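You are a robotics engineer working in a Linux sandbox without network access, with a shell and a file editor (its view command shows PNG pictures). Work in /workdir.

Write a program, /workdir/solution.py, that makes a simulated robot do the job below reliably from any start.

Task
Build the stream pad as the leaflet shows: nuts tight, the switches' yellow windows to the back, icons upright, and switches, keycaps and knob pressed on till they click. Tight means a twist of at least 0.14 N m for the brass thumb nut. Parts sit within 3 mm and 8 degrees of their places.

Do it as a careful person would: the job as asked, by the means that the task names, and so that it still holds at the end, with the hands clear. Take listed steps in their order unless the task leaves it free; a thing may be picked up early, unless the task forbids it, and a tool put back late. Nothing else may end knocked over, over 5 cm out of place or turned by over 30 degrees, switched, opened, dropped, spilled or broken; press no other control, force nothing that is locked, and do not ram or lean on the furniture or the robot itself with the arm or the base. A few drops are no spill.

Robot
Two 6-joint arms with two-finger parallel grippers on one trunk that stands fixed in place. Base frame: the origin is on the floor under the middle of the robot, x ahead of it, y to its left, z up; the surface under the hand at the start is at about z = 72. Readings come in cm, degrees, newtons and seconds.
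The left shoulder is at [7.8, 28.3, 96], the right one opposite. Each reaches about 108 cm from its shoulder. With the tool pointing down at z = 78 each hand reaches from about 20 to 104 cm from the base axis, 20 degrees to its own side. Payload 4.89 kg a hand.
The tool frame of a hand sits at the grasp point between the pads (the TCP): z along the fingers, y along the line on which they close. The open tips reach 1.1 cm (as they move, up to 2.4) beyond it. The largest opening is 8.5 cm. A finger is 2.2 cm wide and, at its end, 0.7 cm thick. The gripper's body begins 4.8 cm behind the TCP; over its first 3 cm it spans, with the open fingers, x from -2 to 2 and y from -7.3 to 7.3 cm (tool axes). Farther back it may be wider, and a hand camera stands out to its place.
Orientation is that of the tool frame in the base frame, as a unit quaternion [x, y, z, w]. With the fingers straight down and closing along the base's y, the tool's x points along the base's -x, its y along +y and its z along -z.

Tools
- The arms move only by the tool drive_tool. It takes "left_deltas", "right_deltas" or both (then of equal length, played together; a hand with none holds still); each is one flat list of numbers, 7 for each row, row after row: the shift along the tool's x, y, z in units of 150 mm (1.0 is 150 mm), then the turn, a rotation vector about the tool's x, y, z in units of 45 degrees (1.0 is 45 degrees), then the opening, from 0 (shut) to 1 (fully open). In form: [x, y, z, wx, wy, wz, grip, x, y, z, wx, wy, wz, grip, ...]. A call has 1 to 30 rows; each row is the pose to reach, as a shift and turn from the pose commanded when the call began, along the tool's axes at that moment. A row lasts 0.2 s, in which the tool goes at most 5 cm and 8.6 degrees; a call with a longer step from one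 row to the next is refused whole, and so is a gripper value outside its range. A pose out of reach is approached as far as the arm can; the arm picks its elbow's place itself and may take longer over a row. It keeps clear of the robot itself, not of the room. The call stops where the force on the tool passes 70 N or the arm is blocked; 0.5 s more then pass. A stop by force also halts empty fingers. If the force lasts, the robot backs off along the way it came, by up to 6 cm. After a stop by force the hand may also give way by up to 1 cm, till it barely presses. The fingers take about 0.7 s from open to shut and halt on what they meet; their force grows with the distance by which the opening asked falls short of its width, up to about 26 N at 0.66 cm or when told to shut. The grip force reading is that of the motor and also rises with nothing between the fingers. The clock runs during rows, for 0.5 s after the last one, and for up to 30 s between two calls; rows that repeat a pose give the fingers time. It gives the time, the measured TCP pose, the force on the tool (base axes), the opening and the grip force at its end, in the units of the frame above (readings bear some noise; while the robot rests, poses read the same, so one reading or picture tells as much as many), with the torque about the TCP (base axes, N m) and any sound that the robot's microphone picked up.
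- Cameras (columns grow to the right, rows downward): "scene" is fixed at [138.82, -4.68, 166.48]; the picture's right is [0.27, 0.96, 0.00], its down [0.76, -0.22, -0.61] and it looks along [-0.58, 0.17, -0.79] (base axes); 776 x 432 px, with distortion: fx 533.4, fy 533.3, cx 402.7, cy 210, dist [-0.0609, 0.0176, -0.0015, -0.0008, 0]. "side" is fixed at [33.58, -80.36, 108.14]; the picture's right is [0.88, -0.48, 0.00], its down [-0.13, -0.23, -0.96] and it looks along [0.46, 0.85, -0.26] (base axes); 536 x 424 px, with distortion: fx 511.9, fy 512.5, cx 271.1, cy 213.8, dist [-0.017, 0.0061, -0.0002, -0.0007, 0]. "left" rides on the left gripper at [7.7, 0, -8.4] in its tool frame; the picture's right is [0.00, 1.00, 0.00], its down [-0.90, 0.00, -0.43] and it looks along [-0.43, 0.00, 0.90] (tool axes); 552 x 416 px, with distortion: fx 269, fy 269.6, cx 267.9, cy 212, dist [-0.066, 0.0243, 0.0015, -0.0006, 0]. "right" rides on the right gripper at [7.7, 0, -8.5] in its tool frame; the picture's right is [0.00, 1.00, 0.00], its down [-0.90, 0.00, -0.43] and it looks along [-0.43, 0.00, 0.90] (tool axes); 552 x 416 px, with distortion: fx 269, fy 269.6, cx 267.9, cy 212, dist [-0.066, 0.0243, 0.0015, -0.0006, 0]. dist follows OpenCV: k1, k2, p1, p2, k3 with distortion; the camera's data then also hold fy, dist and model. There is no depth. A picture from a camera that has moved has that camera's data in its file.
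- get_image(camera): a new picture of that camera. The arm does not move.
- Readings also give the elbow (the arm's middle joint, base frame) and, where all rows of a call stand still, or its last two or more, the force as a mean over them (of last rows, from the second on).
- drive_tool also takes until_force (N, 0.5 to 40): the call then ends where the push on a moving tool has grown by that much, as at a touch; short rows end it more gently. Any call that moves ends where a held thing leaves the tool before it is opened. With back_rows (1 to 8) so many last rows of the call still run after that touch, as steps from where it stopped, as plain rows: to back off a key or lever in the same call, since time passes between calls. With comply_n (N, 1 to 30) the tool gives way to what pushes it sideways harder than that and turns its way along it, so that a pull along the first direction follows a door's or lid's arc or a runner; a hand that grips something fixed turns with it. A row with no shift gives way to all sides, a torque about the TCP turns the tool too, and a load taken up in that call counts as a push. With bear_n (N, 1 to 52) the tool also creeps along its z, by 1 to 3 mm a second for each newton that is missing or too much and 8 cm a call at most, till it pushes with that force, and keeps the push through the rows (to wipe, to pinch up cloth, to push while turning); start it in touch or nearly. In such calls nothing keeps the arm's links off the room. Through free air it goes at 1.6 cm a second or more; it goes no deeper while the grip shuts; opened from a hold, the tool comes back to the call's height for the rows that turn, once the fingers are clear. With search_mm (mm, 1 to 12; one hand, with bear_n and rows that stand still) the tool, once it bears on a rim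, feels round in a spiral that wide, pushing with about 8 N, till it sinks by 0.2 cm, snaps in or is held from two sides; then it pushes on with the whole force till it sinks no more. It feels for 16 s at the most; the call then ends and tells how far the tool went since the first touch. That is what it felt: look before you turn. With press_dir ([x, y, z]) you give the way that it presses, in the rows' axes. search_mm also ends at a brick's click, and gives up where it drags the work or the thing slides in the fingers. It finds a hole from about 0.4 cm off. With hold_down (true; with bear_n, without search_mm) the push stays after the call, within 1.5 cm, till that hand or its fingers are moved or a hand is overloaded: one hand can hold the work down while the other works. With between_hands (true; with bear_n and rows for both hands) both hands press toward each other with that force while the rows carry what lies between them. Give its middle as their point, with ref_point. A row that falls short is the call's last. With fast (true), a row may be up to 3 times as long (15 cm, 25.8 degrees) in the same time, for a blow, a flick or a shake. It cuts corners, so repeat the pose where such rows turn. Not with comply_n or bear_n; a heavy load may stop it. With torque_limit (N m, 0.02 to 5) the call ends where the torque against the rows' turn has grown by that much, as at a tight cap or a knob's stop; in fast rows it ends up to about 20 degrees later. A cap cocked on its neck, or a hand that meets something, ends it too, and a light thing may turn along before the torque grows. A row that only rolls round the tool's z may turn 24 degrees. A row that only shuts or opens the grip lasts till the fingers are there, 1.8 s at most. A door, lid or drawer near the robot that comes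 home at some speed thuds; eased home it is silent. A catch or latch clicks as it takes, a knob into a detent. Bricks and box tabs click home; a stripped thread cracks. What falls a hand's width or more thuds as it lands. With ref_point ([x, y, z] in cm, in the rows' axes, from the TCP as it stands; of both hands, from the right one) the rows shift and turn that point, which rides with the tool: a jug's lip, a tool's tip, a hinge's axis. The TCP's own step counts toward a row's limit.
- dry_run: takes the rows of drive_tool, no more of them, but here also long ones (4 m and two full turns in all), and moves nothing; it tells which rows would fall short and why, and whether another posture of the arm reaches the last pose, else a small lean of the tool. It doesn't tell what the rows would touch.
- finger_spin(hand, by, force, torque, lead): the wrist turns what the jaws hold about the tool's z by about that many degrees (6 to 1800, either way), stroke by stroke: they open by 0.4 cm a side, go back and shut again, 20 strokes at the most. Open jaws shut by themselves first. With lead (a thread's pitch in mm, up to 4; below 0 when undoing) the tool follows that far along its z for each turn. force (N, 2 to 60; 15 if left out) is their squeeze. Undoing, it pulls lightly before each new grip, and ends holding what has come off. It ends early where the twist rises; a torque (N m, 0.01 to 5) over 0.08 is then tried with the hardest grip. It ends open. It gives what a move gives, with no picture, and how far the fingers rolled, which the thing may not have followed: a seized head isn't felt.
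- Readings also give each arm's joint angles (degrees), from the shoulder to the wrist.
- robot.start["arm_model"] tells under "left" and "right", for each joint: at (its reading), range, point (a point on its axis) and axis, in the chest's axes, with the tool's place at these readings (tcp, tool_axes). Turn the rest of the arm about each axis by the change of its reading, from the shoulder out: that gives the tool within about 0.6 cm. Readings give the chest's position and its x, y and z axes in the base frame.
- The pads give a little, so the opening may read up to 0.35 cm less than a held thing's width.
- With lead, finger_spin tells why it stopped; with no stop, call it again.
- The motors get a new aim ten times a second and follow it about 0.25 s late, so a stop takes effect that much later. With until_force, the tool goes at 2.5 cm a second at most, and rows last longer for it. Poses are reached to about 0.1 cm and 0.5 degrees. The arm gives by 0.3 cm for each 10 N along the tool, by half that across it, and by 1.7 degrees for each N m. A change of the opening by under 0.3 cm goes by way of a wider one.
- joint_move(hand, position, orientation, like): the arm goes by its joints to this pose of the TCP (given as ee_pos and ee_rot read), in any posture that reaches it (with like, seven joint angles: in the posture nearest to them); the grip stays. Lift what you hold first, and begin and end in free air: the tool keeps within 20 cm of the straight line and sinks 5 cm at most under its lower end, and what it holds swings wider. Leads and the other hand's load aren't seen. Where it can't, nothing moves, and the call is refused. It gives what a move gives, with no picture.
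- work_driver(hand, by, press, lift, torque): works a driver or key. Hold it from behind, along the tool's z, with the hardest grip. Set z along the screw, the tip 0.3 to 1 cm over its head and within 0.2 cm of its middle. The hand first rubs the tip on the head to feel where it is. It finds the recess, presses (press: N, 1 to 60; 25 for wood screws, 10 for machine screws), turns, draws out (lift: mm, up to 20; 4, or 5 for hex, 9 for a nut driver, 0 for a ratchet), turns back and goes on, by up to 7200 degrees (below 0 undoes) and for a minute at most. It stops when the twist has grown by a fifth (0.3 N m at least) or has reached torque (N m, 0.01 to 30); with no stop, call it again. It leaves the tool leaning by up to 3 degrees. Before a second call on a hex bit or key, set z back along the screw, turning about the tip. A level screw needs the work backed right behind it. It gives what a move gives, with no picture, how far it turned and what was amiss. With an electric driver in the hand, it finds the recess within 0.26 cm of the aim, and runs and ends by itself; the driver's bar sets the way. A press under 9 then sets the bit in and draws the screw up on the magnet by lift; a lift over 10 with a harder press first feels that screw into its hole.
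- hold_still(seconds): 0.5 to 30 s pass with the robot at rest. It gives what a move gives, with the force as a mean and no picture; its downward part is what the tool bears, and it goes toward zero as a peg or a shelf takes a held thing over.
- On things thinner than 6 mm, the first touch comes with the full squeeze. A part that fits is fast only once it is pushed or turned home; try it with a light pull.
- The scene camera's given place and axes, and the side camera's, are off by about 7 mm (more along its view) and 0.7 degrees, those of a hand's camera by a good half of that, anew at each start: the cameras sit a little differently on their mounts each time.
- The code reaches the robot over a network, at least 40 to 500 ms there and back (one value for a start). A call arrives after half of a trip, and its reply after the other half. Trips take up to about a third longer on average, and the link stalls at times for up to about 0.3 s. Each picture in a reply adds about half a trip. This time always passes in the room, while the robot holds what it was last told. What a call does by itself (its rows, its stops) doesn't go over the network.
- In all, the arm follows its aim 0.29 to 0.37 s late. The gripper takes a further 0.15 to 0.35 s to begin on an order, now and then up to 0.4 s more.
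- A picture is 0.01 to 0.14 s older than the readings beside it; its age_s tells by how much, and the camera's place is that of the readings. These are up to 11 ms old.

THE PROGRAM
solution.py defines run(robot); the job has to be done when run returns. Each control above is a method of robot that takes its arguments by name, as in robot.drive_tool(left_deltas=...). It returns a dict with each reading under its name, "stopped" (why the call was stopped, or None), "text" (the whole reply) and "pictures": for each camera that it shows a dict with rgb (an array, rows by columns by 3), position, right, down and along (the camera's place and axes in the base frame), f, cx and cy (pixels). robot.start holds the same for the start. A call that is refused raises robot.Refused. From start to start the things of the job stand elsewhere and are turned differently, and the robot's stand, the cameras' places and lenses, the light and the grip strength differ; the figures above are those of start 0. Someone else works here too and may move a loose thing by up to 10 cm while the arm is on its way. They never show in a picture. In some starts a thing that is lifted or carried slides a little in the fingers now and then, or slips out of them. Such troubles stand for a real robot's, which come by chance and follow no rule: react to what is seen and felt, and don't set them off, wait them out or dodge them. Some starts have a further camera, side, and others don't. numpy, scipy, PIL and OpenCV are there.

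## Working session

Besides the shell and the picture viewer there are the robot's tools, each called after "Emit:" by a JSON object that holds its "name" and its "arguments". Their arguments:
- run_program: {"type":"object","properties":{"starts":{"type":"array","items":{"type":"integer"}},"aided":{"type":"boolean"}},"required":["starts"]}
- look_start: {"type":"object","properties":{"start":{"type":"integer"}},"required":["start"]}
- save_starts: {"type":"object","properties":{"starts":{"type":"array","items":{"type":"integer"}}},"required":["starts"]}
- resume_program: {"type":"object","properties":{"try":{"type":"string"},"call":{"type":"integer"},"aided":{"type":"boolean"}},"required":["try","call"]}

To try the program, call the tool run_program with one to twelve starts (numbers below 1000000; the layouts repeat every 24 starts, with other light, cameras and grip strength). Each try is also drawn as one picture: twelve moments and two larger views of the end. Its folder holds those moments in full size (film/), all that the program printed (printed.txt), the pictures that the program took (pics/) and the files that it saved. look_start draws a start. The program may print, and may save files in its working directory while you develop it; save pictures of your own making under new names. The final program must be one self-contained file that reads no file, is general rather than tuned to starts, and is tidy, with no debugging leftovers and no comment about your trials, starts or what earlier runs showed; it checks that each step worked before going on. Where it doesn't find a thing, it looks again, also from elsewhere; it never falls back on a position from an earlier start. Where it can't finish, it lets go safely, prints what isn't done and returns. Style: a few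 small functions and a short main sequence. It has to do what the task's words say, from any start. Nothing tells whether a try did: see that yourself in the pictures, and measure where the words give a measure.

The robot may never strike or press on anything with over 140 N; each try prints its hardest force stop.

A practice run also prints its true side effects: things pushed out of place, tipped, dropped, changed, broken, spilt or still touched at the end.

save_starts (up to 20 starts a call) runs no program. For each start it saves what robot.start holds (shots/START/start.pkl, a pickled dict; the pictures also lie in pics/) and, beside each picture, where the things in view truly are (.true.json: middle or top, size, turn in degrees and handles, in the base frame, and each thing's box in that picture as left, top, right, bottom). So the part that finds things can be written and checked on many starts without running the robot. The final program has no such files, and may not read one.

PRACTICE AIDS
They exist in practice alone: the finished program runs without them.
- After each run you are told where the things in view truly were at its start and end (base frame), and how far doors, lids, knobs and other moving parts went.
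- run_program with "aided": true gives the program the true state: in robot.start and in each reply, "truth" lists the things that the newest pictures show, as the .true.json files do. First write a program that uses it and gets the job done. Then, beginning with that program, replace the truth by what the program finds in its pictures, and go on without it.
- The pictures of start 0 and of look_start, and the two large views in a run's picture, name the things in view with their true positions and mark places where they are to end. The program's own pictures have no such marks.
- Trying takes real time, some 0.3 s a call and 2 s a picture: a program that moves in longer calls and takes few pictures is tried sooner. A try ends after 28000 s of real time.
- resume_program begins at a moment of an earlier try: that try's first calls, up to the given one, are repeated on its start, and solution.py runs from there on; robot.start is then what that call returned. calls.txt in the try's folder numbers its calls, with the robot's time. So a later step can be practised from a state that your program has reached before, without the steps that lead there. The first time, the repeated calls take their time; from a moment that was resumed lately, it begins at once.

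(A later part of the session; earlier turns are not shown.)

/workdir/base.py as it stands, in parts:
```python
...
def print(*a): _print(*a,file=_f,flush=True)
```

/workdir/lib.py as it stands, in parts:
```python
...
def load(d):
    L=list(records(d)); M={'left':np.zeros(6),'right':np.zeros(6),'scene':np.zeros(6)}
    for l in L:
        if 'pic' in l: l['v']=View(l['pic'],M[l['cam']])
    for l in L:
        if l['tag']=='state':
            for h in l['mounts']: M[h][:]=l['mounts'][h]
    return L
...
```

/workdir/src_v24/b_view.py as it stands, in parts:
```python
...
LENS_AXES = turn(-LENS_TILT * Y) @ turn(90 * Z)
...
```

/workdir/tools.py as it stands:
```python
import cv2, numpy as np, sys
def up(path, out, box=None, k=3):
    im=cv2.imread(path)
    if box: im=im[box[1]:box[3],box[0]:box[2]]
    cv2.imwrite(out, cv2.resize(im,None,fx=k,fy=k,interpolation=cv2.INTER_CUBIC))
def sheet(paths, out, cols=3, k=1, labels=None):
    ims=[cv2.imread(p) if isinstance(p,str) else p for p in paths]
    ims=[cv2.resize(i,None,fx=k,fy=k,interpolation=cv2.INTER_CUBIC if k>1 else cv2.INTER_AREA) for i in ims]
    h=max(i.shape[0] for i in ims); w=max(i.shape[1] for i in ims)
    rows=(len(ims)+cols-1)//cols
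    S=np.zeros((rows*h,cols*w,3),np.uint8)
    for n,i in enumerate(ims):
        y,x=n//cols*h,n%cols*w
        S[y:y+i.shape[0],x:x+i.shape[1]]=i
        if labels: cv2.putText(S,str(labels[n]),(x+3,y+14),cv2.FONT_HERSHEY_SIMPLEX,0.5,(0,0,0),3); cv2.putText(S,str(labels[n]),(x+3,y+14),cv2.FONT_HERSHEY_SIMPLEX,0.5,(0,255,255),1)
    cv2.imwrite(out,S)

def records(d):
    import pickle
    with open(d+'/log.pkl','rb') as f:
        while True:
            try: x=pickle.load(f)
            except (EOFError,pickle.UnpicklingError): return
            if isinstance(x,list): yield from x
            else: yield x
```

```bash
cd /workdir && grep -a '!' runs/032_start107/log.txt | sed -n '/===== circuit/,$p' | cut -c1-190 | head -80; cat t51.py
```

```text
! ===== circuit
! checkpoint 51
! locate 0.97 [71.69 34.44 73.98] [ 0.    0.   -0.75]
! locate 0.55 [76.16  6.47 74.44] [ 0.    0.   -0.73]
! take layer [0.   0.   1.53] 7 [ 0.  0. -1.]
66 ! l t107  [71.69 34.58 78.32] F [ 0.2 -0.4 -0.2] w 7.02 
69 ! l t111 {'until_force': 4} [71.7  34.48 75.71] F [0.4 0.4 0.8] w 7.02 
71 ! l t114  [71.72 34.57 75.6 ] F [-0.6  0.3  2.1] w 5.45 
75 ! l t120  [76.1   6.49 81.07] F [-0.4 -0.5 -0.1] w 0.73 STOP stopped in row 5 (left hand): the held thing left the tool; the commanded pose is now the measured one
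! TROUBLE it slipped out of the fingers [76.11  6.43 81.02] 
76 ! l t124  [75.96  5.16 82.61] F [ 0.7 -0.8  0.7] w 8.5 
! locate 0.26 [75.37  7.07 74.18] [ 0.49  2.89 -0.57]
! searched 0.8 [77.04  6.3  76.01] [-1.39 27.9  -4.9 ]
! locate 0.66 [77.05  6.32 76.01] [-1.36 27.9  -4.99]
! take layer [0.   0.   0.27] 7 [ 0.  0. -1.]
94 ! l t150  [77.11  6.33 80.8 ] F [-0.1 -0.2 -0.1] w 6.98 
100 ! l t157 {'until_force': 4} [77.13  6.5  76.42] F [0.3 0.8 0.3] w 6.98 
104 ! l t163  [77.1   6.37 76.92] F [-2.6  0.  11.6] w 0.17 
105 ! l t165  [77.11  6.37 76.95] F [-0.6 -0.8  1.2] w 1.19 
! TROUBLE the grip missed [77.17  6.22 79.26] 
107 ! l t169  [76.7   5.2  84.62] F [ 0.4 -0.7 -0.7] w 8.5 
! locate 0.0 [77.05  6.2  76.01] [-2.02 27.85 -2.33]
! searched 0.82 [81.28  5.72 74.96] [ 1.37 46.6  -3.42]
! locate 0.73 [81.34  5.78 74.96] [ 1.38 46.6  -3.45]
! take layer [-0.11  0.   -0.11] 7 [ 0.    0.5  -0.87]
125 ! l t195  [81.31  5.7  79.46] F [-0.5 -0.6  0.2] w 6.97 
129 ! l t199 {'until_force': 4} [81.24  5.78 76.47] F [-0.3 -1.1  0.9] w 7.03 STOP
! TROUBLE the fingers met something on the way down [81.38  5.82 77.82] 
132 ! l t203  [81.36  5.9  80.93] F [ 0.1  0.4 -0.1] w 8.52 
! locate 0.75 [81.34  5.79 74.96] [ 1.39 46.6  -3.45]
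! take layer [0.46 0.   0.13] 7 [-0.   -0.64 -0.77]
139 ! l t214  [81.35  6.3  79.37] F [ 0.2  1.  -0.1] w 7.01 
144 ! l t219 {'until_force': 4} [81.33  6.21 76.39] F [ 0.6 -1.1  0.9] w 7.01 STOP
! TROUBLE the fingers met something on the way down [81.26  6.36 77.74] 
147 ! l t223  [81.07  6.24 80.85] F [0.2 0.4 0.1] w 8.53 
! locate 0.76 [81.33  5.78 74.96] [ 1.41 46.6  -3.5 ]
! take layer [-1.08  0.   -1.15] 7 [-0.   -0.64 -0.77]
154 ! l t234  [81.31  4.19 79.54] F [-0.3 -0.1  0.1] w 6.99 
159 ! l t239 {'until_force': 4} [81.25  4.28 76.44] F [-0.3  0.2  1.1] w 6.99 STOP
! TROUBLE the fingers met something on the way down [81.25  4.24 77.85] 
162 ! l t243  [81.21  4.32 80.88] F [ 0.6 -0.1  0.3] w 8.52 
! locate 0.73 [81.31  5.8  74.96] [ 1.41 46.6  -3.51]
! take layer [ 1.99 -0.    1.42] 7 [-0.   -0.64 -0.77]
169 ! l t254  [81.49  8.36 79.52] F [ 0.5 -0.5  0.3] w 7.0 
174 ! l t259 {'until_force': 4} [81.5   8.24 76.45] F [ 0.5 -0.3  0.9] w 7.0 STOP
! TROUBLE the fingers met something on the way down [81.49  8.18 77.77] 
177 ! l t263  [81.47  8.16 80.94] F [-0.7  0.3 -0.1] w 8.54 
! locate 0.77 [81.31  5.79 74.96] [ 1.43 46.6  -3.55]
! take layer [-1.84  0.    0.89] 7 [ 0.    0.5  -0.87]
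184 ! l t274  [81.12  3.71 79.58] F [-0.4 -0.9 -0.5] w 7.0 
190 ! l t281 {'until_force': 4} [81.16  3.81 76.43] F [-0.4  0.2  0.3] w 7.0 STOP
! TROUBLE the fingers met something on the way down [81.18  3.97 77.85] 
193 ! l t285  [81.02  3.95 80.98] F [-0.9  0.   0.2] w 8.5 
! locate 0.78 [81.31  5.79 74.96] [ 1.42 46.6  -3.52]
! take layer [-2.61  0.   -2.44] 6.1 [-0.   -0.64 -0.77]
200 ! l t296  [80.96  2.37 80.86] F [-0.4  0.1 -0.1] w 6.09 
204 ! l t300 {'until_force': 4} [81.16  2.27 76.59] F [ 0.8  0.9 -0.2] w 6.09 STOP
! TROUBLE the fingers met something on the way down [81.04  2.19 77.75] 
207 ! l t304  [81.22  2.24 80.9 ] F [-0.9 -0.9 -0.1] w 8.54 
! locate 0.75 [81.29  5.8  74.96] [ 1.43 46.6  -3.56]
! take layer [-1.84  0.    0.89] 6.1 [ 0.    0.5  -0.87]
214 ! l t315  [81.16  3.79 80.83] F [-0.2 -0.4  0.2] w 6.12 
218 ! l t319 {'until_force': 4} [81.13  3.88 76.64] F [ 0.  -0.6  0.1] w 6.12 STOP
! TROUBLE the fingers met something on the way down [81.01  3.8  77.89] 
221 ! l t323  [81.    3.78 80.93] F [ 1.2  0.4 -0.3] w 8.51 
! locate 0.75 [81.29  5.77 74.96] [ 1.46 46.6  -3.61]
! take layer [ 4.67 -0.    3.67] 6.1 [-0.   -0.64 -0.77]
228 ! l t334  [81.7  11.77 80.72] F [-0.2  0.5 -0.3] w 6.16 
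232 ! l t338 {'until_force': 4} [81.76 11.73 76.6 ] F [ 1.4 -0.9  0.4] w 6.16 STOP
! TROUBLE the fingers met something on the way down [81.7  11.77 77.69] 
235 ! l t342  [81.77 11.9  80.93] F [-0.2  0.1 -0.4] w 8.53 
! locate 0.78 [81.28  5.78 74.96] [ 1.47 46.6  -3.64]
! take layer [-2.61  0.   -2.44] 7 [-0.   -0.64 -0.77]
242 ! l t353  [81.05  2.12 79.34] F [ 0.5  0.5 -0.3] w 7.04 
246 ! l t357 {'until_force': 4} [81.06  2.3  76.4 ] F [-0.1 -0.6  0.8] w 7.04 STOP
247 ! l t358  [81.03  2.2  76.5 ] F [-0.1  1.4  0.1] w 6.98 
! TROUBLE the fingers met something on the way down [81.    2.13 77.93] 
249 ! l t361  [80.91  2.   80.93] F [-1.1  0.1  0.1] w 8.54 
! locate 0.79 [81.26  5.78 74.96] [ 1.48 46.6  -3.66]
! take layer [-3.76  0.   -3.4 ] 7 [-0.   -0.64 -0.77]
from lib import *
d=sys.argv[1]; ns=[int(x) for x in sys.argv[2].split(',')]
ims=[];lab=[]
for l in records(d):
    if 'pic' in l and l['n'] in ns: ims.append(bgr(l['pic']['rgb'])); lab.append(str(l['n']))
sheet(ims,'tmp/a.png',int(sys.argv[3]) if len(sys.argv)>3 else 3,1,lab)
```

```bash
cd /workdir && grep -a 'pic' runs/032_start96/log.txt | sed -n '45,60p' | tr '\n' ' '; grep -a 'pic' runs/032_start107/log.txt | sed -n '25,55p' | tr '\n' ' '; grep -a -B4 'grip missed' runs/032_start106/log.txt | cut -c1-150 | head -150
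```

```text
119 pic left 121 pic left 123 pic left 125 pic left 127 pic left 129 pic left 131 pic left 133 pic left 137 pic left 145 pic left 148 pic left 150 pic left 152 pic left 154 pic left 156 pic left 158 pic left 55 pic left 57 pic left 59 pic left 61 pic left 63 pic left 65 pic left 68 pic left 77 pic left 79 pic left 81 pic left 83 pic left 85 pic left 87 pic left 89 pic left 91 pic left 93 pic left 99 pic left 108 pic left 110 pic left 112 pic left 114 pic left 116 pic left 118 pic left 120 pic left 122 pic left 124 pic left 128 pic left 134 pic left 136 pic left 138 pic left 143 pic left 70   l t102  [71.68 34.46 75.86] F [ 0.3 -0.2 -0.9] w 7.02 
71 ! l t104  [71.83 34.44 76.4 ] F [ 2.5 -0.5 11.6] w 0.0 
72 ! l t106  [71.81 34.45 76.47] F [-1.2  0.2  0.9] w 1.01 
73   l t108  [71.69 34.5  79.02] F [ 0.1 -0.5 -0.3] w 1.01 
! TROUBLE the grip missed [71.74 34.53 78.75] 
--
172   l t244  [89.65 34.4  75.87] F [-0.2 -0.2  0.7] w 7.04 
173 ! l t247  [89.6  34.39 76.41] F [-5.2  0.3 11.1] w 0.01 
174 ! l t248  [89.63 34.4  76.5 ] F [0.4 0.3 2.7] w 1.0 
175   l t250  [89.69 34.39 78.88] F [-0.5  0.1  0.3] w 1.0 
! TROUBLE the grip missed [89.77 34.4  78.62] 
--
194   l t275  [89.96 34.4  75.89] F [0.  0.7 1.6] w 7.05 
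195 ! l t277  [89.98 34.38 76.43] F [-3.6 -0.2 10. ] w 0.0 
196 ! l t279  [90.03 34.38 76.47] F [-0.2 -0.3  2.7] w 0.99 
197   l t280  [89.94 34.6  78.84] F [-0.3 -0.7  0. ] w 0.99 
! TROUBLE the grip missed [90.   34.66 78.56] 
--
214   l t301  [89.94 34.45 75.87] F [0.  0.1 0.8] w 6.97 
215 ! l t304  [90.   34.43 76.43] F [-1.8 -0.4  9.6] w 0.0 
216 ! l t306  [90.01 34.43 76.47] F [ 0.  -0.5  3.1] w 0.99 
217   l t307  [89.98 34.44 78.89] F [0.3 0.2 0. ] w 0.99 
! TROUBLE the grip missed [90.01 34.51 78.62] 
--
235   l t331  [89.99 32.4  75.85] F [-0.6  0.5  0.4] w 7.06 
236 ! l t333  [90.03 32.41 76.41] F [-3.8 -0.3 10.9] w 0.01 
237 ! l t335  [90.08 32.41 76.46] F [0.5 0.8 2.1] w 0.99 
238   l t336  [90.14 32.43 78.88] F [-0.7  0.1 -0.2] w 0.99 
! TROUBLE the grip missed [90.2  32.5  78.61] 
--
256   l t360  [90.02 36.38 75.84] F [-0.2 -0.7 -0.1] w 7.02 
257 ! l t362  [89.98 36.39 76.45] F [-3.3 -0.4 10.7] w 0.0 
258 ! l t364  [90.03 36.39 76.5 ] F [0.7 0.6 2.2] w 1.01 
259   l t365  [89.93 36.4  78.73] F [-1.  -0.2 -0.2] w 1.01 
! TROUBLE the grip missed [89.97 36.48 78.47] 
--
532   l t1089  [87.57  3.44 76.3 ] F [ 0.1 -0.4 -1.1] w 2.9 
533 ! l t1091  [87.59  3.45 76.53] F [-0.6  0.3  3.2] w 0.41 
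534 ! l t1092  [87.57  3.47 76.34] F [-0.2 -0.5 -0.6] w 1.4 
535   l t1093  [87.49  3.53 79.31] F [0. 0. 0.] w 1.4 
! TROUBLE the grip missed [87.54  3.56 79.07] 
--
575   l t1159  [87.61  3.5  76.33] F [-0.3 -0.7  0.1] w 2.87 
576 ! l t1160  [87.64  3.48 76.53] F [-0.4 -0.2  2.3] w 0.4 
577 ! l t1162  [87.63  3.46 76.37] F [-0.1 -0.1  1.6] w 1.4 
578   l t1163  [87.53  3.48 79.3 ] F [-0.1 -0.3  0.1] w 1.4 
! TROUBLE the grip missed [87.57  3.51 79.04] 
--
810   l t1533  [72.94 21.76 76.33] F [ 0.1  0.6 -0.6] w 2.88 
811 ! l t1534  [72.96 21.71 76.48] F [-0.6 -0.7  3.3] w 0.39 
812 ! l t1536  [72.94 21.72 76.28] F [0.5 0.7 0.8] w 1.4 
813   l t1538  [72.88 21.53 79.33] F [-1.2 -1.1 -0.4] w 1.4 
! TROUBLE the grip missed [72.98 21.52 79.08] 
--
854   l t1604  [72.82 21.62 76.37] F [ 0.  -0.3  0.5] w 2.82 
855 ! l t1605  [72.83 21.6  76.53] F [ 0.5 -0.8  3.9] w 0.42 
856 ! l t1607  [72.85 21.6  76.33] F [ 0.4  0.9 -0.3] w 1.42 
857   l t1608  [72.86 21.61 79.39] F [0.  0.8 0.6] w 1.42 
! TROUBLE the grip missed [72.89 21.66 79.12] 
--
954   l t1755  [87.62 12.44 76.33] F [0.3 0.  0.5] w 2.91 
955 ! l t1757  [87.67 12.44 76.51] F [0.4 0.6 3.4] w 0.39 
956 ! l t1758  [87.55 12.48 76.33] F [-0.8  0.1  0.2] w 1.4 
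957   l t1759  [87.65 12.41 79.3 ] F [-0.1  0.4 -0.4] w 1.4 
! TROUBLE the grip missed [87.72 12.44 79.05] 
--
997   l t1825  [87.57 12.41 76.34] F [-0.5 -0.6 -0.2] w 2.87 
998 ! l t1826  [87.62 12.44 76.51] F [1.  1.3 2.2] w 0.4 
999 ! l t1828  [87.51 12.42 76.31] F [ 0.9 -0.2 -0.3] w 1.39 
1000   l t1829  [87.7  12.33 79.26] F [-0.3 -0.1 -0.3] w 1.39 
! TROUBLE the grip missed [87.72 12.39 78.96] 
--
1115   l t2010  [87.49  6.58 76.35] F [ 0.2 -0.6  0.1] w 2.86 
1116 ! l t2012  [87.59  6.59 76.52] F [-0.6 -0.5  3.2] w 0.39 
1117 ! l t2013  [87.57  6.59 76.3 ] F [ 0.1  0.4 -0.7] w 1.4 
1118   l t2014  [87.5   6.46 79.32] F [-0.4  0.3  0.3] w 1.4 
! TROUBLE the grip missed [87.56  6.47 79.05] 
--
1158   l t2073  [87.53  6.63 76.35] F [-0.2 -0.7  0.3] w 2.82 
1159 ! l t2075  [87.54  6.61 76.53] F [-0.3  0.1  3.2] w 0.4 
1160 ! l t2076  [87.53  6.61 76.32] F [0.6 0.2 0.1] w 1.39 
1161   l t2077  [87.49  6.73 79.22] F [-0.1  0.1  0.3] w 1.39 
! TROUBLE the grip missed [87.54  6.76 78.94] 
--
1280   l t2257  [69.52 21.59 76.37] F [0.1 0.2 0.9] w 2.86 
1281 ! l t2259  [69.53 21.54 76.5 ] F [-0.8 -1.1  4. ] w 0.44 
1282 ! l t2261  [69.53 21.55 76.31] F [ 0.5  1.  -0.4] w 1.42 
1283   l t2262  [69.43 21.55 79.39] F [0.  0.9 0.8] w 1.42 
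! TROUBLE the grip missed [69.49 21.55 79.14] 
--
1323   l t2325  [69.58 21.49 76.33] F [-0.7 -0.4  0.3] w 2.89 
1324 ! l t2327  [69.6  21.45 76.51] F [-1.   1.1  5.3] w 0.4 
1325 ! l t2329  [69.61 21.45 76.51] F [ 0.1 -0.6 -0.2] w 1.4 
1326   l t2330  [69.42 21.45 79.42] F [-0.4  0.5 -0.3] w 1.4 
! TROUBLE the grip missed [69.46 21.49 79.15] 
--
1399   l t2442  [75.61 21.38 76.35] F [-0.1  0.1  0.3] w 2.86 
1400 ! l t2443  [75.62 21.37 76.52] F [-1.1  0.   0.9] w 0.39 
1401 ! l t2445  [75.63 21.38 76.39] F [ 0.  -0.2 -0.1] w 1.41 
1402   l t2446  [75.69 21.43 79.48] F [-0.6  0.8 -0.7] w 1.41 
! TROUBLE the grip missed [75.74 21.46 79.2 ] 
--
1442   l t2503  [75.64 21.38 76.34] F [-0.2  0.2 -0.1] w 2.84 
1443 ! l t2504  [75.65 21.38 76.53] F [-0.5 -1.1  3.9] w 0.41 
1444 ! l t2506  [75.66 21.38 76.41] F [-0.2  0.2 -0.3] w 1.4 
1445   l t2507  [75.69 21.28 79.28] F [-0.4 -0.7  0.9] w 1.4 
! TROUBLE the grip missed [75.74 21.31 79.  ] 
--
1517   l t2616  [84.68 12.57 76.38] F [-0.2  0.2  0.3] w 2.84 
1518 ! l t2618  [84.68 12.58 76.54] F [-1.   0.8  4.4] w 0.42 
1519 ! l t2619  [84.71 12.56 76.33] F [-0.5 -0.1 -0.4] w 1.41 
1520   l t2620  [84.63 12.51 79.42] F [-0.1 -1.   0.5] w 1.41 
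! TROUBLE the grip missed [84.67 12.55 79.15] 
--
1561   l t2682  [84.6  12.51 76.36] F [-1.   0.3  0. ] w 2.88 
1562 ! l t2683  [84.65 12.49 76.51] F [-1.1  0.8  3.4] w 0.4 
1563 ! l t2685  [84.64 12.51 76.31] F [-0.5 -0.6 -0.4] w 1.37 
1564   l t2686  [84.51 12.49 79.3 ] F [ 0.7 -0.9 -0.1] w 1.37 
! TROUBLE the grip missed [84.56 12.54 79.03] 
--
1633   l t2794  [84.69  9.38 76.35] F [-0.1 -0.9  0.3] w 2.95 
1634 ! l t2796  [84.75  9.36 76.52] F [-0.6 -0.1  2.9] w 0.38 
1635 ! l t2798  [84.74  9.36 76.32] F [0.7 0.5 0.9] w 1.42 
1636   l t2799  [84.74  9.45 79.35] F [-0.2 -0.1 -0.2] w 1.42 
! TROUBLE the grip missed [84.79  9.52 79.07] 
--
1677   l t2864  [84.68  9.4  76.34] F [0.2 1.  0.2] w 2.8 
1678 ! l t2865  [84.69  9.45 76.52] F [0.3 0.8 2.9] w 0.41 
1679 ! l t2867  [84.7   9.46 76.33] F [ 0.6 -0.1  0.9] w 1.42 
1680   l t2868  [84.6   9.44 79.41] F [ 0.1  0.1 -0.5] w 1.42 
! TROUBLE the grip missed [84.65  9.49 79.13] 
--
1747   l t2970  [84.49  6.41 76.33] F [-1.3 -0.1  0. ] w 2.89 
1748 ! l t2972  [84.52  6.39 76.51] F [-0.9  0.5  3.3] w 0.4 
1749 ! l t2974  [84.53  6.4  76.31] F [-0.2  0.8  0. ] w 1.4 
1750   l t2975  [84.43  6.31 79.36] F [-0.6 -0.2  0.5] w 1.4 
! TROUBLE the grip missed [84.49  6.34 79.11] 
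--
1792   l t3033  [84.56  6.4  76.38] F [0.3 0.9 0.7] w 2.84 
1793 ! l t3035  [84.55  6.42 76.52] F [-0.4  0.   2.3] w 0.42 
1794 ! l t3036  [84.55  6.41 76.37] F [ 0.  -0.4  0. ] w 1.41 
1795   l t3037  [84.54  6.41 79.44] F [ 0.5  0.  -0.1] w 1.41 
! TROUBLE the grip missed [84.6   6.46 79.18] 
--
1931   l t3237  [82.32 -1.91 76.18] F [ 0.2 -0.4 -0.7] w 3.11 
1932 ! l t3239  [82.31 -1.91 76.21] F [-0.6  0.3  2.8] w 0.02 
1933 ! l t3241  [82.3  -1.96 76.27] F [-1.8 -0.4  4.1] w 1.01 
1934   l t3242  [82.35 -1.93 79.2 ] F [0.6 0.5 0.2] w 1.01 
! TROUBLE the grip missed [82.45 -1.91 78.93] 
--
```

```bash
cd /workdir && grep -a '! board' runs/03[012]*/log.txt | cut -c1-120; grep -a '! locate\|! found\|! pad' runs/032_start106/log.txt | head -50 | cut -c1-130; python3 - <<'P'
from lib import *
import glob
for d in sorted(glob.glob('runs/032*')):
    for l in records(d):
        if l['tag']=='check':
            print(d[-8:],{k:(np.round(v['mount'],2),np.round(v['bias'],2)) for k,v in l['hands'].items()}); break
P
```

```text
runs/030_start14/log.txt:! board [80.64 11.47 72.87] [-0.03  0.13  0.03] 0.0
runs/030_start50/log.txt:! board [80.61  1.44 72.83] [-0.01  0.13  0.06] 0.0
runs/030_start51/log.txt:! board [85.74 -3.52 72.84] [-0.02  0.27 -0.  ] 0.0
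runs/030_start52/log.txt:! board [75.7   6.53 72.84] [-0.05  0.23  0.  ] 0.0
runs/030_start53/log.txt:! board [75.69 -3.45 72.85] [-0.06  0.19 -0.03] 0.0
runs/030_start54/log.txt:! board [80.72  1.53 72.87] [-0.07  0.21  0.  ] 0.0
runs/030_start55/log.txt:! board [75.77 -3.55 72.82] [-0.01  0.24  0.05] 0.0
runs/030_start56/log.txt:! board [75.75  6.43 72.83] [0.03 0.23 0.02] 0.0
runs/030_start57/log.txt:! board [80.75  1.4  72.85] [0.05 0.2  0.02] 0.0
runs/030_start58/log.txt:! board [80.61  6.46 72.82] [-0.04  0.14  0.09] 0.0
runs/030_start59/log.txt:! board [80.71  6.62 72.83] [-0.04  0.22  0.07] 0.0
runs/030_start60/log.txt:! board [75.63 -3.61 72.82] [0.03 0.17 0.06] 0.0
runs/031_start62/log.txt:! board [80.71 11.37 72.8 ] [0.06 0.21 0.08] 0.0
runs/031_start63/log.txt:! board [85.68 16.53 72.82] [-0.07  0.17  0.06] 0.0
runs/031_start65/log.txt:! board [80.7   1.38 72.91] [ 0.03  0.21 -0.02] 0.0
runs/031_start66/log.txt:! board [80.77  1.42 72.84] [0.04 0.24 0.05] 0.0
runs/031_start68/log.txt:! board [75.61  6.42 72.81] [0.02 0.13 0.07] 0.0
runs/031_start69/log.txt:! board [80.71  1.39 72.84] [0.04 0.19 0.03] 0.0
runs/031_start71/log.txt:! board [80.67  1.52 72.85] [-0.06  0.15  0.01] 0.0
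runs/031_start77/log.txt:! board [75.68 -3.59 72.85] [ 0.04  0.18 -0.01] 0.0
runs/031_start78/log.txt:! board [80.74  1.6  72.81] [-0.08  0.23  0.1 ] 0.0
runs/031_start80/log.txt:! board [75.66  6.43 72.86] [0.   0.16 0.03] 0.0
runs/031_start82/log.txt:! board [80.66  6.39 72.79] [0.05 0.18 0.09] 0.0
runs/031_start84/log.txt:! board [75.77 -3.54 72.87] [ 0.01  0.26 -0.02] 0.0
runs/032_start100/log.txt:! board [75.72  6.4  72.81] [0.05 0.19 0.04] 0.0
runs/032_start101/log.txt:! board [75.67 -3.42 72.8 ] [-0.05  0.19  0.04] 0.0
runs/032_start102/log.txt:! board [80.67  1.42 72.86] [ 0.02  0.16 -0.01] 0.0
runs/032_start103/log.txt:! board [75.7  -3.45 72.85] [-0.07  0.22  0.01] 0.0
runs/032_start104/log.txt:! board [75.71  6.51 72.82] [-0.07  0.2   0.03] 0.0
runs/032_start105/log.txt:! board [80.77  1.44 72.78] [-0.02  0.26  0.1 ] 0.0
runs/032_start106/log.txt:! board [80.72  6.48 72.91] [-0.04  0.23 -0.02] 0.0
runs/032_start107/log.txt:! board [80.69  6.45 72.82] [0.06 0.19 0.03] 0.0
runs/032_start96/log.txt:! board [80.79  1.43 72.82] [0.   0.25 0.05] 0.0
runs/032_start97/log.txt:! board [80.79 11.47 72.8 ] [-0.02  0.24  0.11] 0.0
runs/032_start98/log.txt:! board [80.63  1.44 72.83] [-0.01  0.16  0.08] 0.0
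runs/032_start99/log.txt:! board [85.73 -3.44 72.86] [-0.03  0.21 -0.04] 0.0
! locate 0.91 [71.73 34.5  74.04] [0.   0.   0.23]
! locate 0.59 [76.23  6.52 74.5 ] [0.   0.   0.15]
! locate 0.31 [71.5  34.49 74.04] [0.   0.   0.28]
! locate 0.9 [70.76 34.47 74.01] [-0.06  0.36  0.33]
! locate 0.7 [76.22  6.5  74.5 ] [0.   0.   0.21]
! locate 0.78 [76.2   6.48 74.66] [0.   0.   0.26]
! locate 0.71 [80.75 34.5  74.23] [0.   0.   0.18]
! locate 0.58 [76.21  6.5  74.5 ] [0.   0.   0.24]
! locate 0.54 [76.21  6.47 74.99] [0.   0.   0.56]
! locate 0.97 [89.73 34.49 74.05] [0.   0.   0.12]
! locate 0.58 [76.22  6.51 74.5 ] [0.  0.  0.2]
! locate 0.97 [90.05 34.47 74.05] [0.   0.   0.17]
! locate 0.58 [76.23  6.51 74.5 ] [0.   0.   0.18]
! locate 0.97 [90.01 34.47 74.05] [0.   0.   0.47]
! locate 0.61 [76.21  6.51 74.5 ] [0.   0.   0.14]
! locate 0.96 [90.07 34.49 74.05] [0.   0.   0.46]
! locate 0.54 [76.23  6.49 74.5 ] [0.   0.   0.14]
! locate 0.98 [90.04 34.48 74.05] [0.   0.   0.32]
! locate 0.52 [76.23  6.53 74.5 ] [0.   0.   0.23]
! locate 0.98 [90.38 34.46 74.05] [ 0.   0.  -2.3]
! locate 0.69 [76.2   6.52 74.5 ] [0.   0.   0.25]
! locate 0.9 [76.15  6.43 75.14] [0.   0.   0.18]
! locate 0.46 [76.23  6.5  74.5 ] [0.   0.   0.17]
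! pad 0.97 [-0.07 -0.07  0.  ] 0.21
! found nut [87.65 10.81 73.6 ] tilt 0 yaw 85 score 5.1
! pad 0.82 [ 0.04 -0.    0.  ] 0.36
! locate 0.47 [76.16  6.57 74.5 ] [0.   0.   0.54]
! pad 0.91 [-0.04 -0.08  0.  ] 0.58
! found nut [93.87 17.27 73.6 ] tilt 0 yaw 112 score 5.1
! pad 0.85 [-0.01  0.03  0.  ] 0.56
! locate 0.55 [76.11  6.51 74.5 ] [ 0.    0.   -0.17]
! pad 0.81 [-0.06 -0.07  0.  ] -0.09
! found switch [82.36 -6.49 73.7 ] tilt 0 yaw 41 score 1.9
! pad 0.6 [-0.05  0.01  0.  ] 0.92
! locate 0.44 [76.09  6.52 74.5 ] [ 0.    0.   -0.13]
! pad 0.74 [-0.04 -0.05  0.  ] -0.1
! found switch [ 90.42 -13.5   73.7 ] tilt 0 yaw 45 score 2.0
! locate 0.41 [76.1   6.52 74.5 ] [ 0.    0.   -0.13]
! pad 0.79 [-0.04 -0.09  0.  ] -0.12
! locate 0.52 [76.1   6.53 74.5 ] [ 0.    0.   -0.11]
! pad 0.83 [-0.05 -0.08  0.  ] -0.1
! found switch [98.13 -7.79 72.7 ] tilt 98 yaw -5 score 1.6
! locate 0.46 [76.1  6.5 74.5] [ 0.    0.   -0.16]
! pad 0.79 [-0.05 -0.06  0.  ] -0.12
! found switch [90.92  6.75 73.7 ] tilt 0 yaw -2 score 2.2
! found switch [87.67  3.52 73.7 ] tilt 0 yaw 90 score 2.3
! locate 0.42 [76.12  6.51 74.5 ] [ 0.    0.   -0.14]
! pad 0.79 [-0.07 -0.05  0.  ] -0.07
! found switch [87.68  3.52 73.7 ] tilt 0 yaw 90 score 1.8
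! locate 0.38 [76.12  6.51 74.5 ] [ 0.    0.   -0.18]
start100 {'left': (array([-0.19,  0.22, -0.68,  0.04,  0.38,  0.7 ]), array([ 0.01, -0.08, -0.06])), 'right': (array([ 0.36, -0.25,  0.58,  0.05, -0.02, -0.75]), array([ 0.07, -0.1 ,  0.05]))}
start101 {'left': (array([ 0.15,  0.21, -0.2 , -0.01,  0.37,  0.34]), array([-0.02,  0.06, -0.05])), 'right': (array([ 0.17,  0.35,  0.68, -0.28,  0.26,  0.41]), array([-0.08,  0.06,  0.05]))}
start102 {'left': (array([ 0.5 ,  0.23, -0.85, -0.11, -0.05, -0.13]), array([-0.04, -0.04, -0.04])), 'right': (array([ 0.25,  0.2 , -0.85, -0.22, -0.07,  0.14]), array([ 0.01, -0.09,  0.02]))}
start103 {'left': (array([-0.01,  0.03,  0.29, -0.4 , -0.14,  0.06]), array([ 0.03,  0.07, -0.06])), 'right': (array([-0.36,  0.02,  0.74, -0.01, -0.08,  0.14]), array([-0.03,  0.12,  0.05]))}
start104 {'left': (array([ 0.16,  0.09, -0.38,  0.17, -0.25, -0.34]), array([ 0.01,  0.05, -0.05])), 'right': (array([ 0.31,  0.53,  0.  ,  0.32, -0.48,  0.08]), array([-0.05,  0.06,  0.03]))}
start105 {'left': (array([-0.17, -0.28, -0.63,  0.12,  0.23, -0.27]), array([ 0.07, -0.03, -0.05])), 'right': (array([ 0.24,  0.18,  0.13, -0.4 ,  0.49, -0.69]), array([0.08, 0.03, 0.05]))}
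start106 {'left': (array([ 0.3 ,  0.52, -1.25,  0.03,  0.27, -0.22]), array([ 0.04,  0.01, -0.25])), 'right': (array([-0.4 ,  0.03,  0.36, -0.46,  0.34, -1.17]), array([0.  , 0.06, 0.02]))}
start107 {'left': (array([-0.12,  0.11, -0.41,  0.14, -0.07,  0.75]), array([ 0.01, -0.06, -0.06])), 'right': (array([-0.04, -0.02,  0.22, -0.31, -0.03,  0.54]), array([ 0.06, -0.06,  0.04]))}
_start96 {'left': (array([-0.01, -0.16,  1.08,  0.14,  0.45,  0.26]), array([ 0.07, -0.02, -0.06])), 'right': (array([-0.05,  0.03, -0.  , -0.28,  0.29, -0.47]), array([0.09, 0.02, 0.03]))}
_start97 {'left': (array([-0.09,  0.03,  0.72, -0.58, -0.21, -0.24]), array([ 0.07, -0.01, -0.07])), 'right': (array([-0.06,  0.18,  0.38, -0.18,  0.4 , -0.89]), array([0.07, 0.05, 0.05]))}
_start98 {'left': (array([ 0.05,  0.05, -0.12,  0.3 ,  0.4 ,  0.58]), array([-0.07, -0.04, -0.07])), 'right': (array([ 0.32, -0.29, -0.67,  0.06, -0.02,  0.46]), array([-0.05, -0.08,  0.03]))}
_start99 {'left': (array([ 0.13, -0.14, -0.46,  0.05,  0.3 , -0.16]), array([ 0.03,  0.06, -0.05])), 'right': (array([-0.23,  0.15, -0.37,  0.25,  0.06, -0.03]), array([-0.  ,  0.09,  0.05]))}
```

```bash
cd /workdir && python3 t51.py runs/032_start96 145,160,162,164 2 && cp tmp/a.png tmp/b.png && python3 t51.py runs/032_start107 89,91,120,122 2 && python3 - <<'P'
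from PIL import Image
a,b=Image.open('/workdir/tmp/b.png'),Image.open('/workdir/tmp/a.png')
o=Image.new('RGB',(a.width+b.width,max(a.height,b.height))); o.paste(a,(0,0)); o.paste(b,(a.width,0)); o.save('/workdir/tmp/a.png')
P
```

```text
(no output)
```

View /workdir/tmp/a.png

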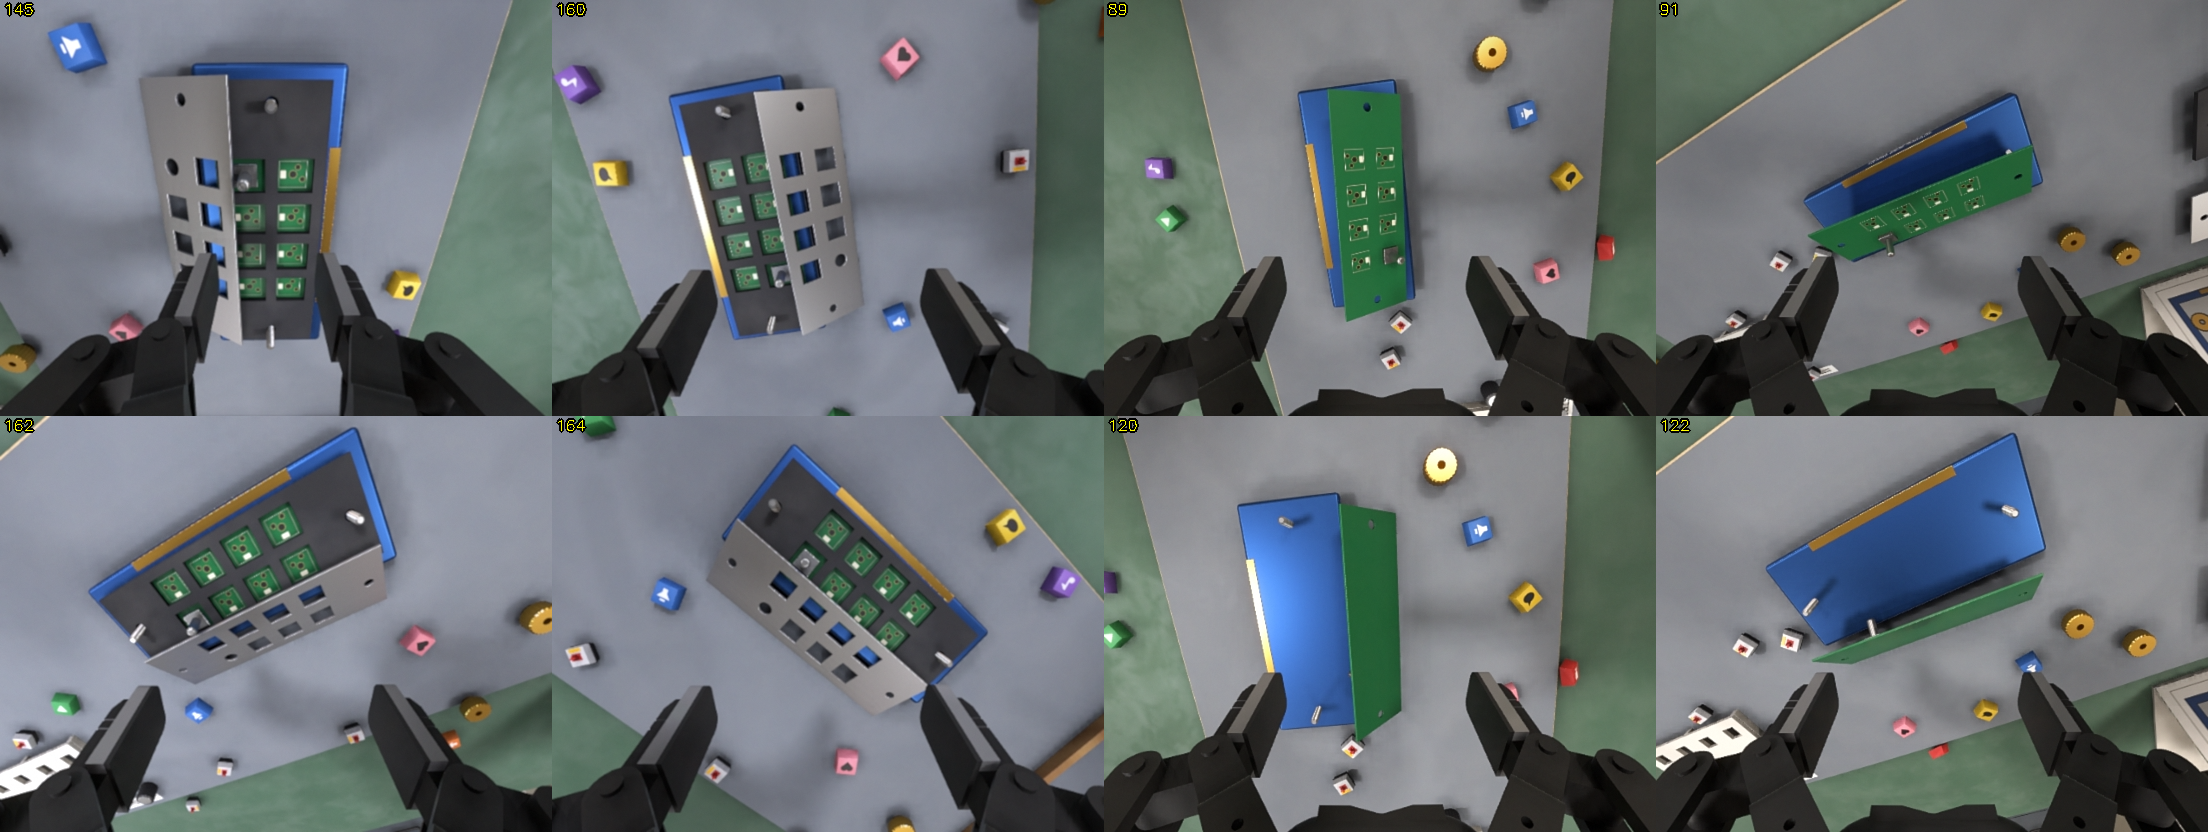

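```bash
cd /workdir && cat > t70.py <<'P'
from lib import *
import glob,json
from scipy.spatial.transform import Rotation as R
def fit(d,cam):
    A=[];b=[];rv=[]
    for l in records(d):
        if l['tag']=='pic' and l['cam']==cam:
            p=l['pic']; r=l['r']
            T=R.from_quat(r[cam+'_ee_rot']).as_matrix()
            A.append(np.c_[T,np.eye(3)]); b.append(np.array(p['position'])-r[cam+'_ee_pos'])
            rv.append(R.from_matrix(T.T@np.c_[p['right'],p['down'],p['along']]@LENS_AXES.T).as_rotvec(degrees=True))
            if len(A)>40: break
    x,*_=np.linalg.lstsq(np.concatenate(A),np.concatenate(b),rcond=None)
    return x,np.std(np.concatenate(A)@x-np.concatenate(b)),np.median(rv,0)
np.set_printoptions(precision=3,suppress=True,linewidth=200)
for d in sorted(glob.glob('runs/032*'))+sorted(glob.glob('runs/031*')):
    print(d[-8:],*fit(d,'left'),'|',*fit(d,'right'))
P
OMP_NUM_THREADS=1 python3 t70.py; head -20 lib.py; python3 - <<'P'
import pickle
s=pickle.load(open('/workdir/shots/0/start.pkl','rb')); print(s.keys()); print({k:v for k,v in s['pictures']['left'].items() if k!='rgb'}); print(s['text'][:3000])
P
cat runs/032_start106/pics/000_left.json
```

```text
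start100 [ 7.685  0.012 -8.477 -0.011 -0.092 -0.085] 0.02309080758055046 [-0.025 -0.031  0.041] | [ 7.678 -0.002 -8.468  0.049 -0.103  0.047] 0.02295385702171735 [-0.02   0.015  0.006]
start101 [ 7.679  0.006 -8.466 -0.017  0.081 -0.069] 0.03140369311867958 [-0.005  0.013  0.048] | [ 7.67   0.006 -8.375 -0.096  0.076  0.134] 0.03207081210387714 [-0.013  0.007  0.053]
start102 [ 7.685  0.002 -8.497 -0.039 -0.056 -0.081] 0.018013056096807704 [-0.008  0.004  0.002] | [ 7.681  0.004 -8.477  0.001 -0.09   0.009] 0.02080214366866622 [-0.021 -0.009 -0.008]
start103 [ 7.672  0.003 -8.438  0.026  0.064 -0.03 ] 0.02938112214918931 [-0.034  0.03  -0.022] | [ 7.685  0.002 -8.489 -0.023  0.096  0.007] 0.03408145311244927 [-0.016  0.04  -0.028]
start104 [ 7.682  0.003 -8.466 -0.002  0.07  -0.049] 0.0318002534894148 [ 0.021  0.016 -0.041] | [ 7.681  0.004 -8.416 -0.053  0.065  0.084] 0.03324137677897502 [ 0.021  0.011 -0.034]
start105 [ 7.685 -0.    -8.477  0.082 -0.026 -0.08 ] 0.023372363340456854 [-0.038  0.02   0.014] | [ 7.679 -0.001 -8.434  0.097  0.03   0.073] 0.02379453359078078 [-0.017  0.043  0.026]
start106 [ 7.581 -0.005 -8.227  0.04   0.045 -0.019] 0.025662125381393137 [ 0.029  0.027 -0.101] | [ 7.683  0.006 -8.455  0.019  0.074  0.044] 0.025934847047472558 [ 0.029  0.033 -0.098]
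start107 [ 7.678 -0.001 -8.434  0.019 -0.065 -0.027] 0.026404728271510518 [0.006 0.057 0.032] | [ 7.679  0.    -8.44   0.065 -0.057  0.061] 0.023273374554729373 [-0.024  0.055  0.057]
_start96 [ 7.688  0.006 -8.493  0.082 -0.019 -0.085] 0.024583216277661923 [ 0.012 -0.004  0.034] | [ 7.697  0.013 -8.467  0.082  0.031  0.03 ] 0.038719891619380914 [ 0.026 -0.007 -0.019]
_start97 [ 7.682 -0.    -8.475  0.076 -0.011 -0.068] 0.022745331044269186 [ 0.027  0.013 -0.109] | [ 7.68   0.005 -8.405  0.078  0.035  0.096] 0.024886432160704516 [ 0.008  0.031 -0.106]
_start98 [ 7.682  0.007 -8.422 -0.069 -0.042 -0.018] 0.033647004630084444 [-0.028  0.03   0.089] | [ 7.674  0.    -8.42  -0.056 -0.095  0.077] 0.02417698099527843 [-0.035  0.026  0.056]
_start99 [ 7.673 -0.002 -8.47   0.022  0.054 -0.054] 0.0246328239128551 [0.005 0.023 0.029] | [ 7.682  0.005 -8.45  -0.012  0.081  0.047] 0.0264483479149778 [-0.006  0.001  0.012]
_start62 [ 7.684 -0.011 -8.502  0.013 -0.09  -0.119] 0.021044254287306607 [-0.023  0.056 -0.017] | [ 7.683  0.004 -8.469  0.092 -0.087  0.042] 0.020591838020487918 [-0.001  0.039 -0.009]
_start63 [ 7.672 -0.004 -8.499 -0.048  0.057 -0.098] 0.028218714004572855 [-0.022 -0.017 -0.005] | [ 7.685  0.008 -8.485 -0.104  0.017  0.016] 0.030517529429677524 [-0.002  0.014  0.022]
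_start65 [ 7.677 -0.002 -8.426  0.004 -0.057 -0.007] 0.029379078956207116 [0.003 0.053 0.086] | [ 7.687 -0.002 -8.437  0.057 -0.054  0.059] 0.029151212395246522 [0.012 0.02  0.053]
_start66 [ 7.685 -0.004 -8.47   0.056 -0.068 -0.071] 0.024196849773908412 [-0.024 -0.002 -0.003] | [ 7.68  -0.002 -8.421  0.107 -0.039  0.091] 0.02518164632029377 [-0.05  -0.01   0.015]
_start68 [ 7.673 -0.012 -8.487 -0.087 -0.035 -0.086] 0.030642631451221248 [ 0.005  0.047 -0.028] | [ 7.683  0.006 -8.418 -0.052 -0.103  0.092] 0.027030293390647563 [ 0.017  0.034 -0.013]
_start69 [ 7.684  0.003 -8.461 -0.003 -0.074 -0.043] 0.018927370071943634 [0.005 0.013 0.056] | [ 7.677  0.005 -8.42   0.045 -0.081  0.076] 0.020256245558268344 [-0.01   0.017  0.043]
_start71 [ 7.687 -0.007 -8.467 -0.056  0.062 -0.057] 0.035610475099190714 [ 0.005 -0.012 -0.03 ] | [ 7.672 -0.005 -8.42  -0.101  0.003  0.079] 0.03571115980206782 [0.003 0.014 0.01 ]
_start77 [ 7.673  0.005 -8.451 -0.019 -0.067 -0.037] 0.01858992155505232 [ 0.045  0.037 -0.053] | [ 7.688 -0.    -8.458  0.033 -0.083  0.04 ] 0.02179876770080684 [ 0.057  0.021 -0.052]
_start78 [ 7.681 -0.005 -8.484  0.03   0.094 -0.1  ] 0.023505562505276648 [-0.013  0.014  0.046] | [ 7.681  0.003 -8.441 -0.039  0.118  0.08 ] 0.022172898725591732 [-0.011  0.013  0.035]
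_start80 [ 7.677 -0.001 -8.445 -0.057 -0.036 -0.032] 0.023159648579014425 [ 0.018 -0.001 -0.005] | [ 7.68  -0.002 -8.439 -0.04  -0.076  0.055] 0.020542798622990473 [-0.03   0.006  0.029]
_start82 [ 7.684  0.002 -8.434 -0.013 -0.069 -0.031] 0.03422760870314106 [ 0.022  0.072 -0.008] | [ 7.678 -0.012 -8.395  0.045 -0.078  0.108] 0.030689435701214275 [ 0.006  0.032 -0.017]
_start84 [ 7.674 -0.002 -8.409  0.077  0.006 -0.005] 0.028773684447081373 [-0.01   0.055  0.076] | [ 7.684  0.005 -8.411  0.091  0.053  0.098] 0.02593828206473188 [-0.042  0.047  0.06 ]
import glob,pickle,sys,time
exec(''.join(open(f).read() for f in sorted(glob.glob('/workdir/src/*.py'))))
from tools import sheet,records
np.set_printoptions(suppress=True,precision=2,linewidth=200)
def load(d):
    L=list(records(d)); M={'left':np.zeros(6),'right':np.zeros(6),'scene':np.zeros(6)}
    for l in L:
        if 'pic' in l: l['v']=View(l['pic'],M[l['cam']])
    for l in L:
        if l['tag']=='state':
            for h in l['mounts']: M[h][:]=l['mounts'][h]
    return L
def bgr(a): return np.clip(a,0,255).astype(np.uint8)[...,::-1].copy()
MAN={3:dict(blue=(338,80),pink=(628,199),purple=(449,288),knob=(490,258)),4:dict(blue=(570,131),pink=(395,196),purple=(449,354),knob=(438,203)),5:dict(purple=(540,113),pink=(541,157),blue=(737,129),knob=(600,340)),13:dict(purple=(359,152),blue=(247,264),pink=(544,310),knob=(461,278)),15:dict(pink=(475,57),purple=(232,307),blue=(552,265),knob=(391,91)),20:dict(blue=(305,218),pink=(490,194),purple=(565,292),knob=(571,117))}
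def things(L):
    T={}
    for l in L:
        t=l.get('truth') or []
        for x in (t['things'] if isinstance(t,dict) else t): T[(x['name'],*np.round(x['centre'][:2]))]=x
    return list(T.values())
dict_keys(['stopped', 'text', 't', 'left_ee_pos', 'left_ee_rot', 'left_contact_force', 'left_moment', 'left_grip_width', 'left_finger_force', 'left_joint angles', 'left_elbow', 'right_ee_pos', 'right_ee_rot', 'right_contact_force', 'right_moment', 'right_grip_width', 'right_finger_force', 'right_joint angles', 'right_elbow', 'chest position', 'chest axes', 'pictures', 'arm_model'])
{'position': array([ 62.32,  36.7 , 110.86]), 'right': array([5.0e-04, 1.0e+00, 1.2e-03]), 'down': array([ 9.020e-01, -9.000e-04,  4.317e-01]), 'along': array([ 4.317e-01,  9.000e-04, -9.020e-01]), 'f': 269.0, 'cx': 267.9, 'cy': 212.0, 'fy': 269.6, 'dist': array([-0.066 ,  0.0243,  0.0015, -0.0006,  0.    ]), 'model': 'radial', 'age_s': 0.035}
t: 0.0
left_ee_pos: [70.1, 36.72, 102.47]
left_ee_rot: [0.0, 1.0, 0.0, 0.0]
left_contact_force: [-0.7, 0.3, -0.6]
left_moment: [-0.02, -0.01, 0.01]
left_grip_width: 8.51
left_finger_force: 0.1
left_joint angles: [-7.3, 20.3, 0.0, 83.2, 103.6, 90.0, -7.4]
left_elbow: [20.63, 43.25, 136.38]
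right_ee_pos: [63.8, -28.51, 99.19]
right_ee_rot: [0.0, 1.0, 0.0, 0.0]
right_contact_force: [0.1, 0.6, -0.4]
right_moment: [0.0, 0.0, 0.02]
right_grip_width: 8.5
right_finger_force: 0.1
right_joint angles: [0.1, 15.2, 0.0, 95.2, 110.4, 90.0, 0.1]
right_elbow: [17.48, -41.48, 136.87]
chest position: [-0.01, -0.0, 95.99]
chest axes: [[1.0, -0.0004, 0.0], [0.0004, 1.0, 0.0], [0.0, 0.0, 1.0]]
{"position": [46.36, 29.3, 114.62], "right": [-0.0009, 1.0, -0.0009], "down": [0.9032, 0.0012, 0.4293], "along": [0.4293, -0.0005, -0.9032], "f": 269.0, "cx": 267.9, "cy": 212.0, "fy": 269.6, "dist": [-0.066, 0.0243, 0.0015, -0.0006, 0], "model": "radial", "age_s": 0.118}
```

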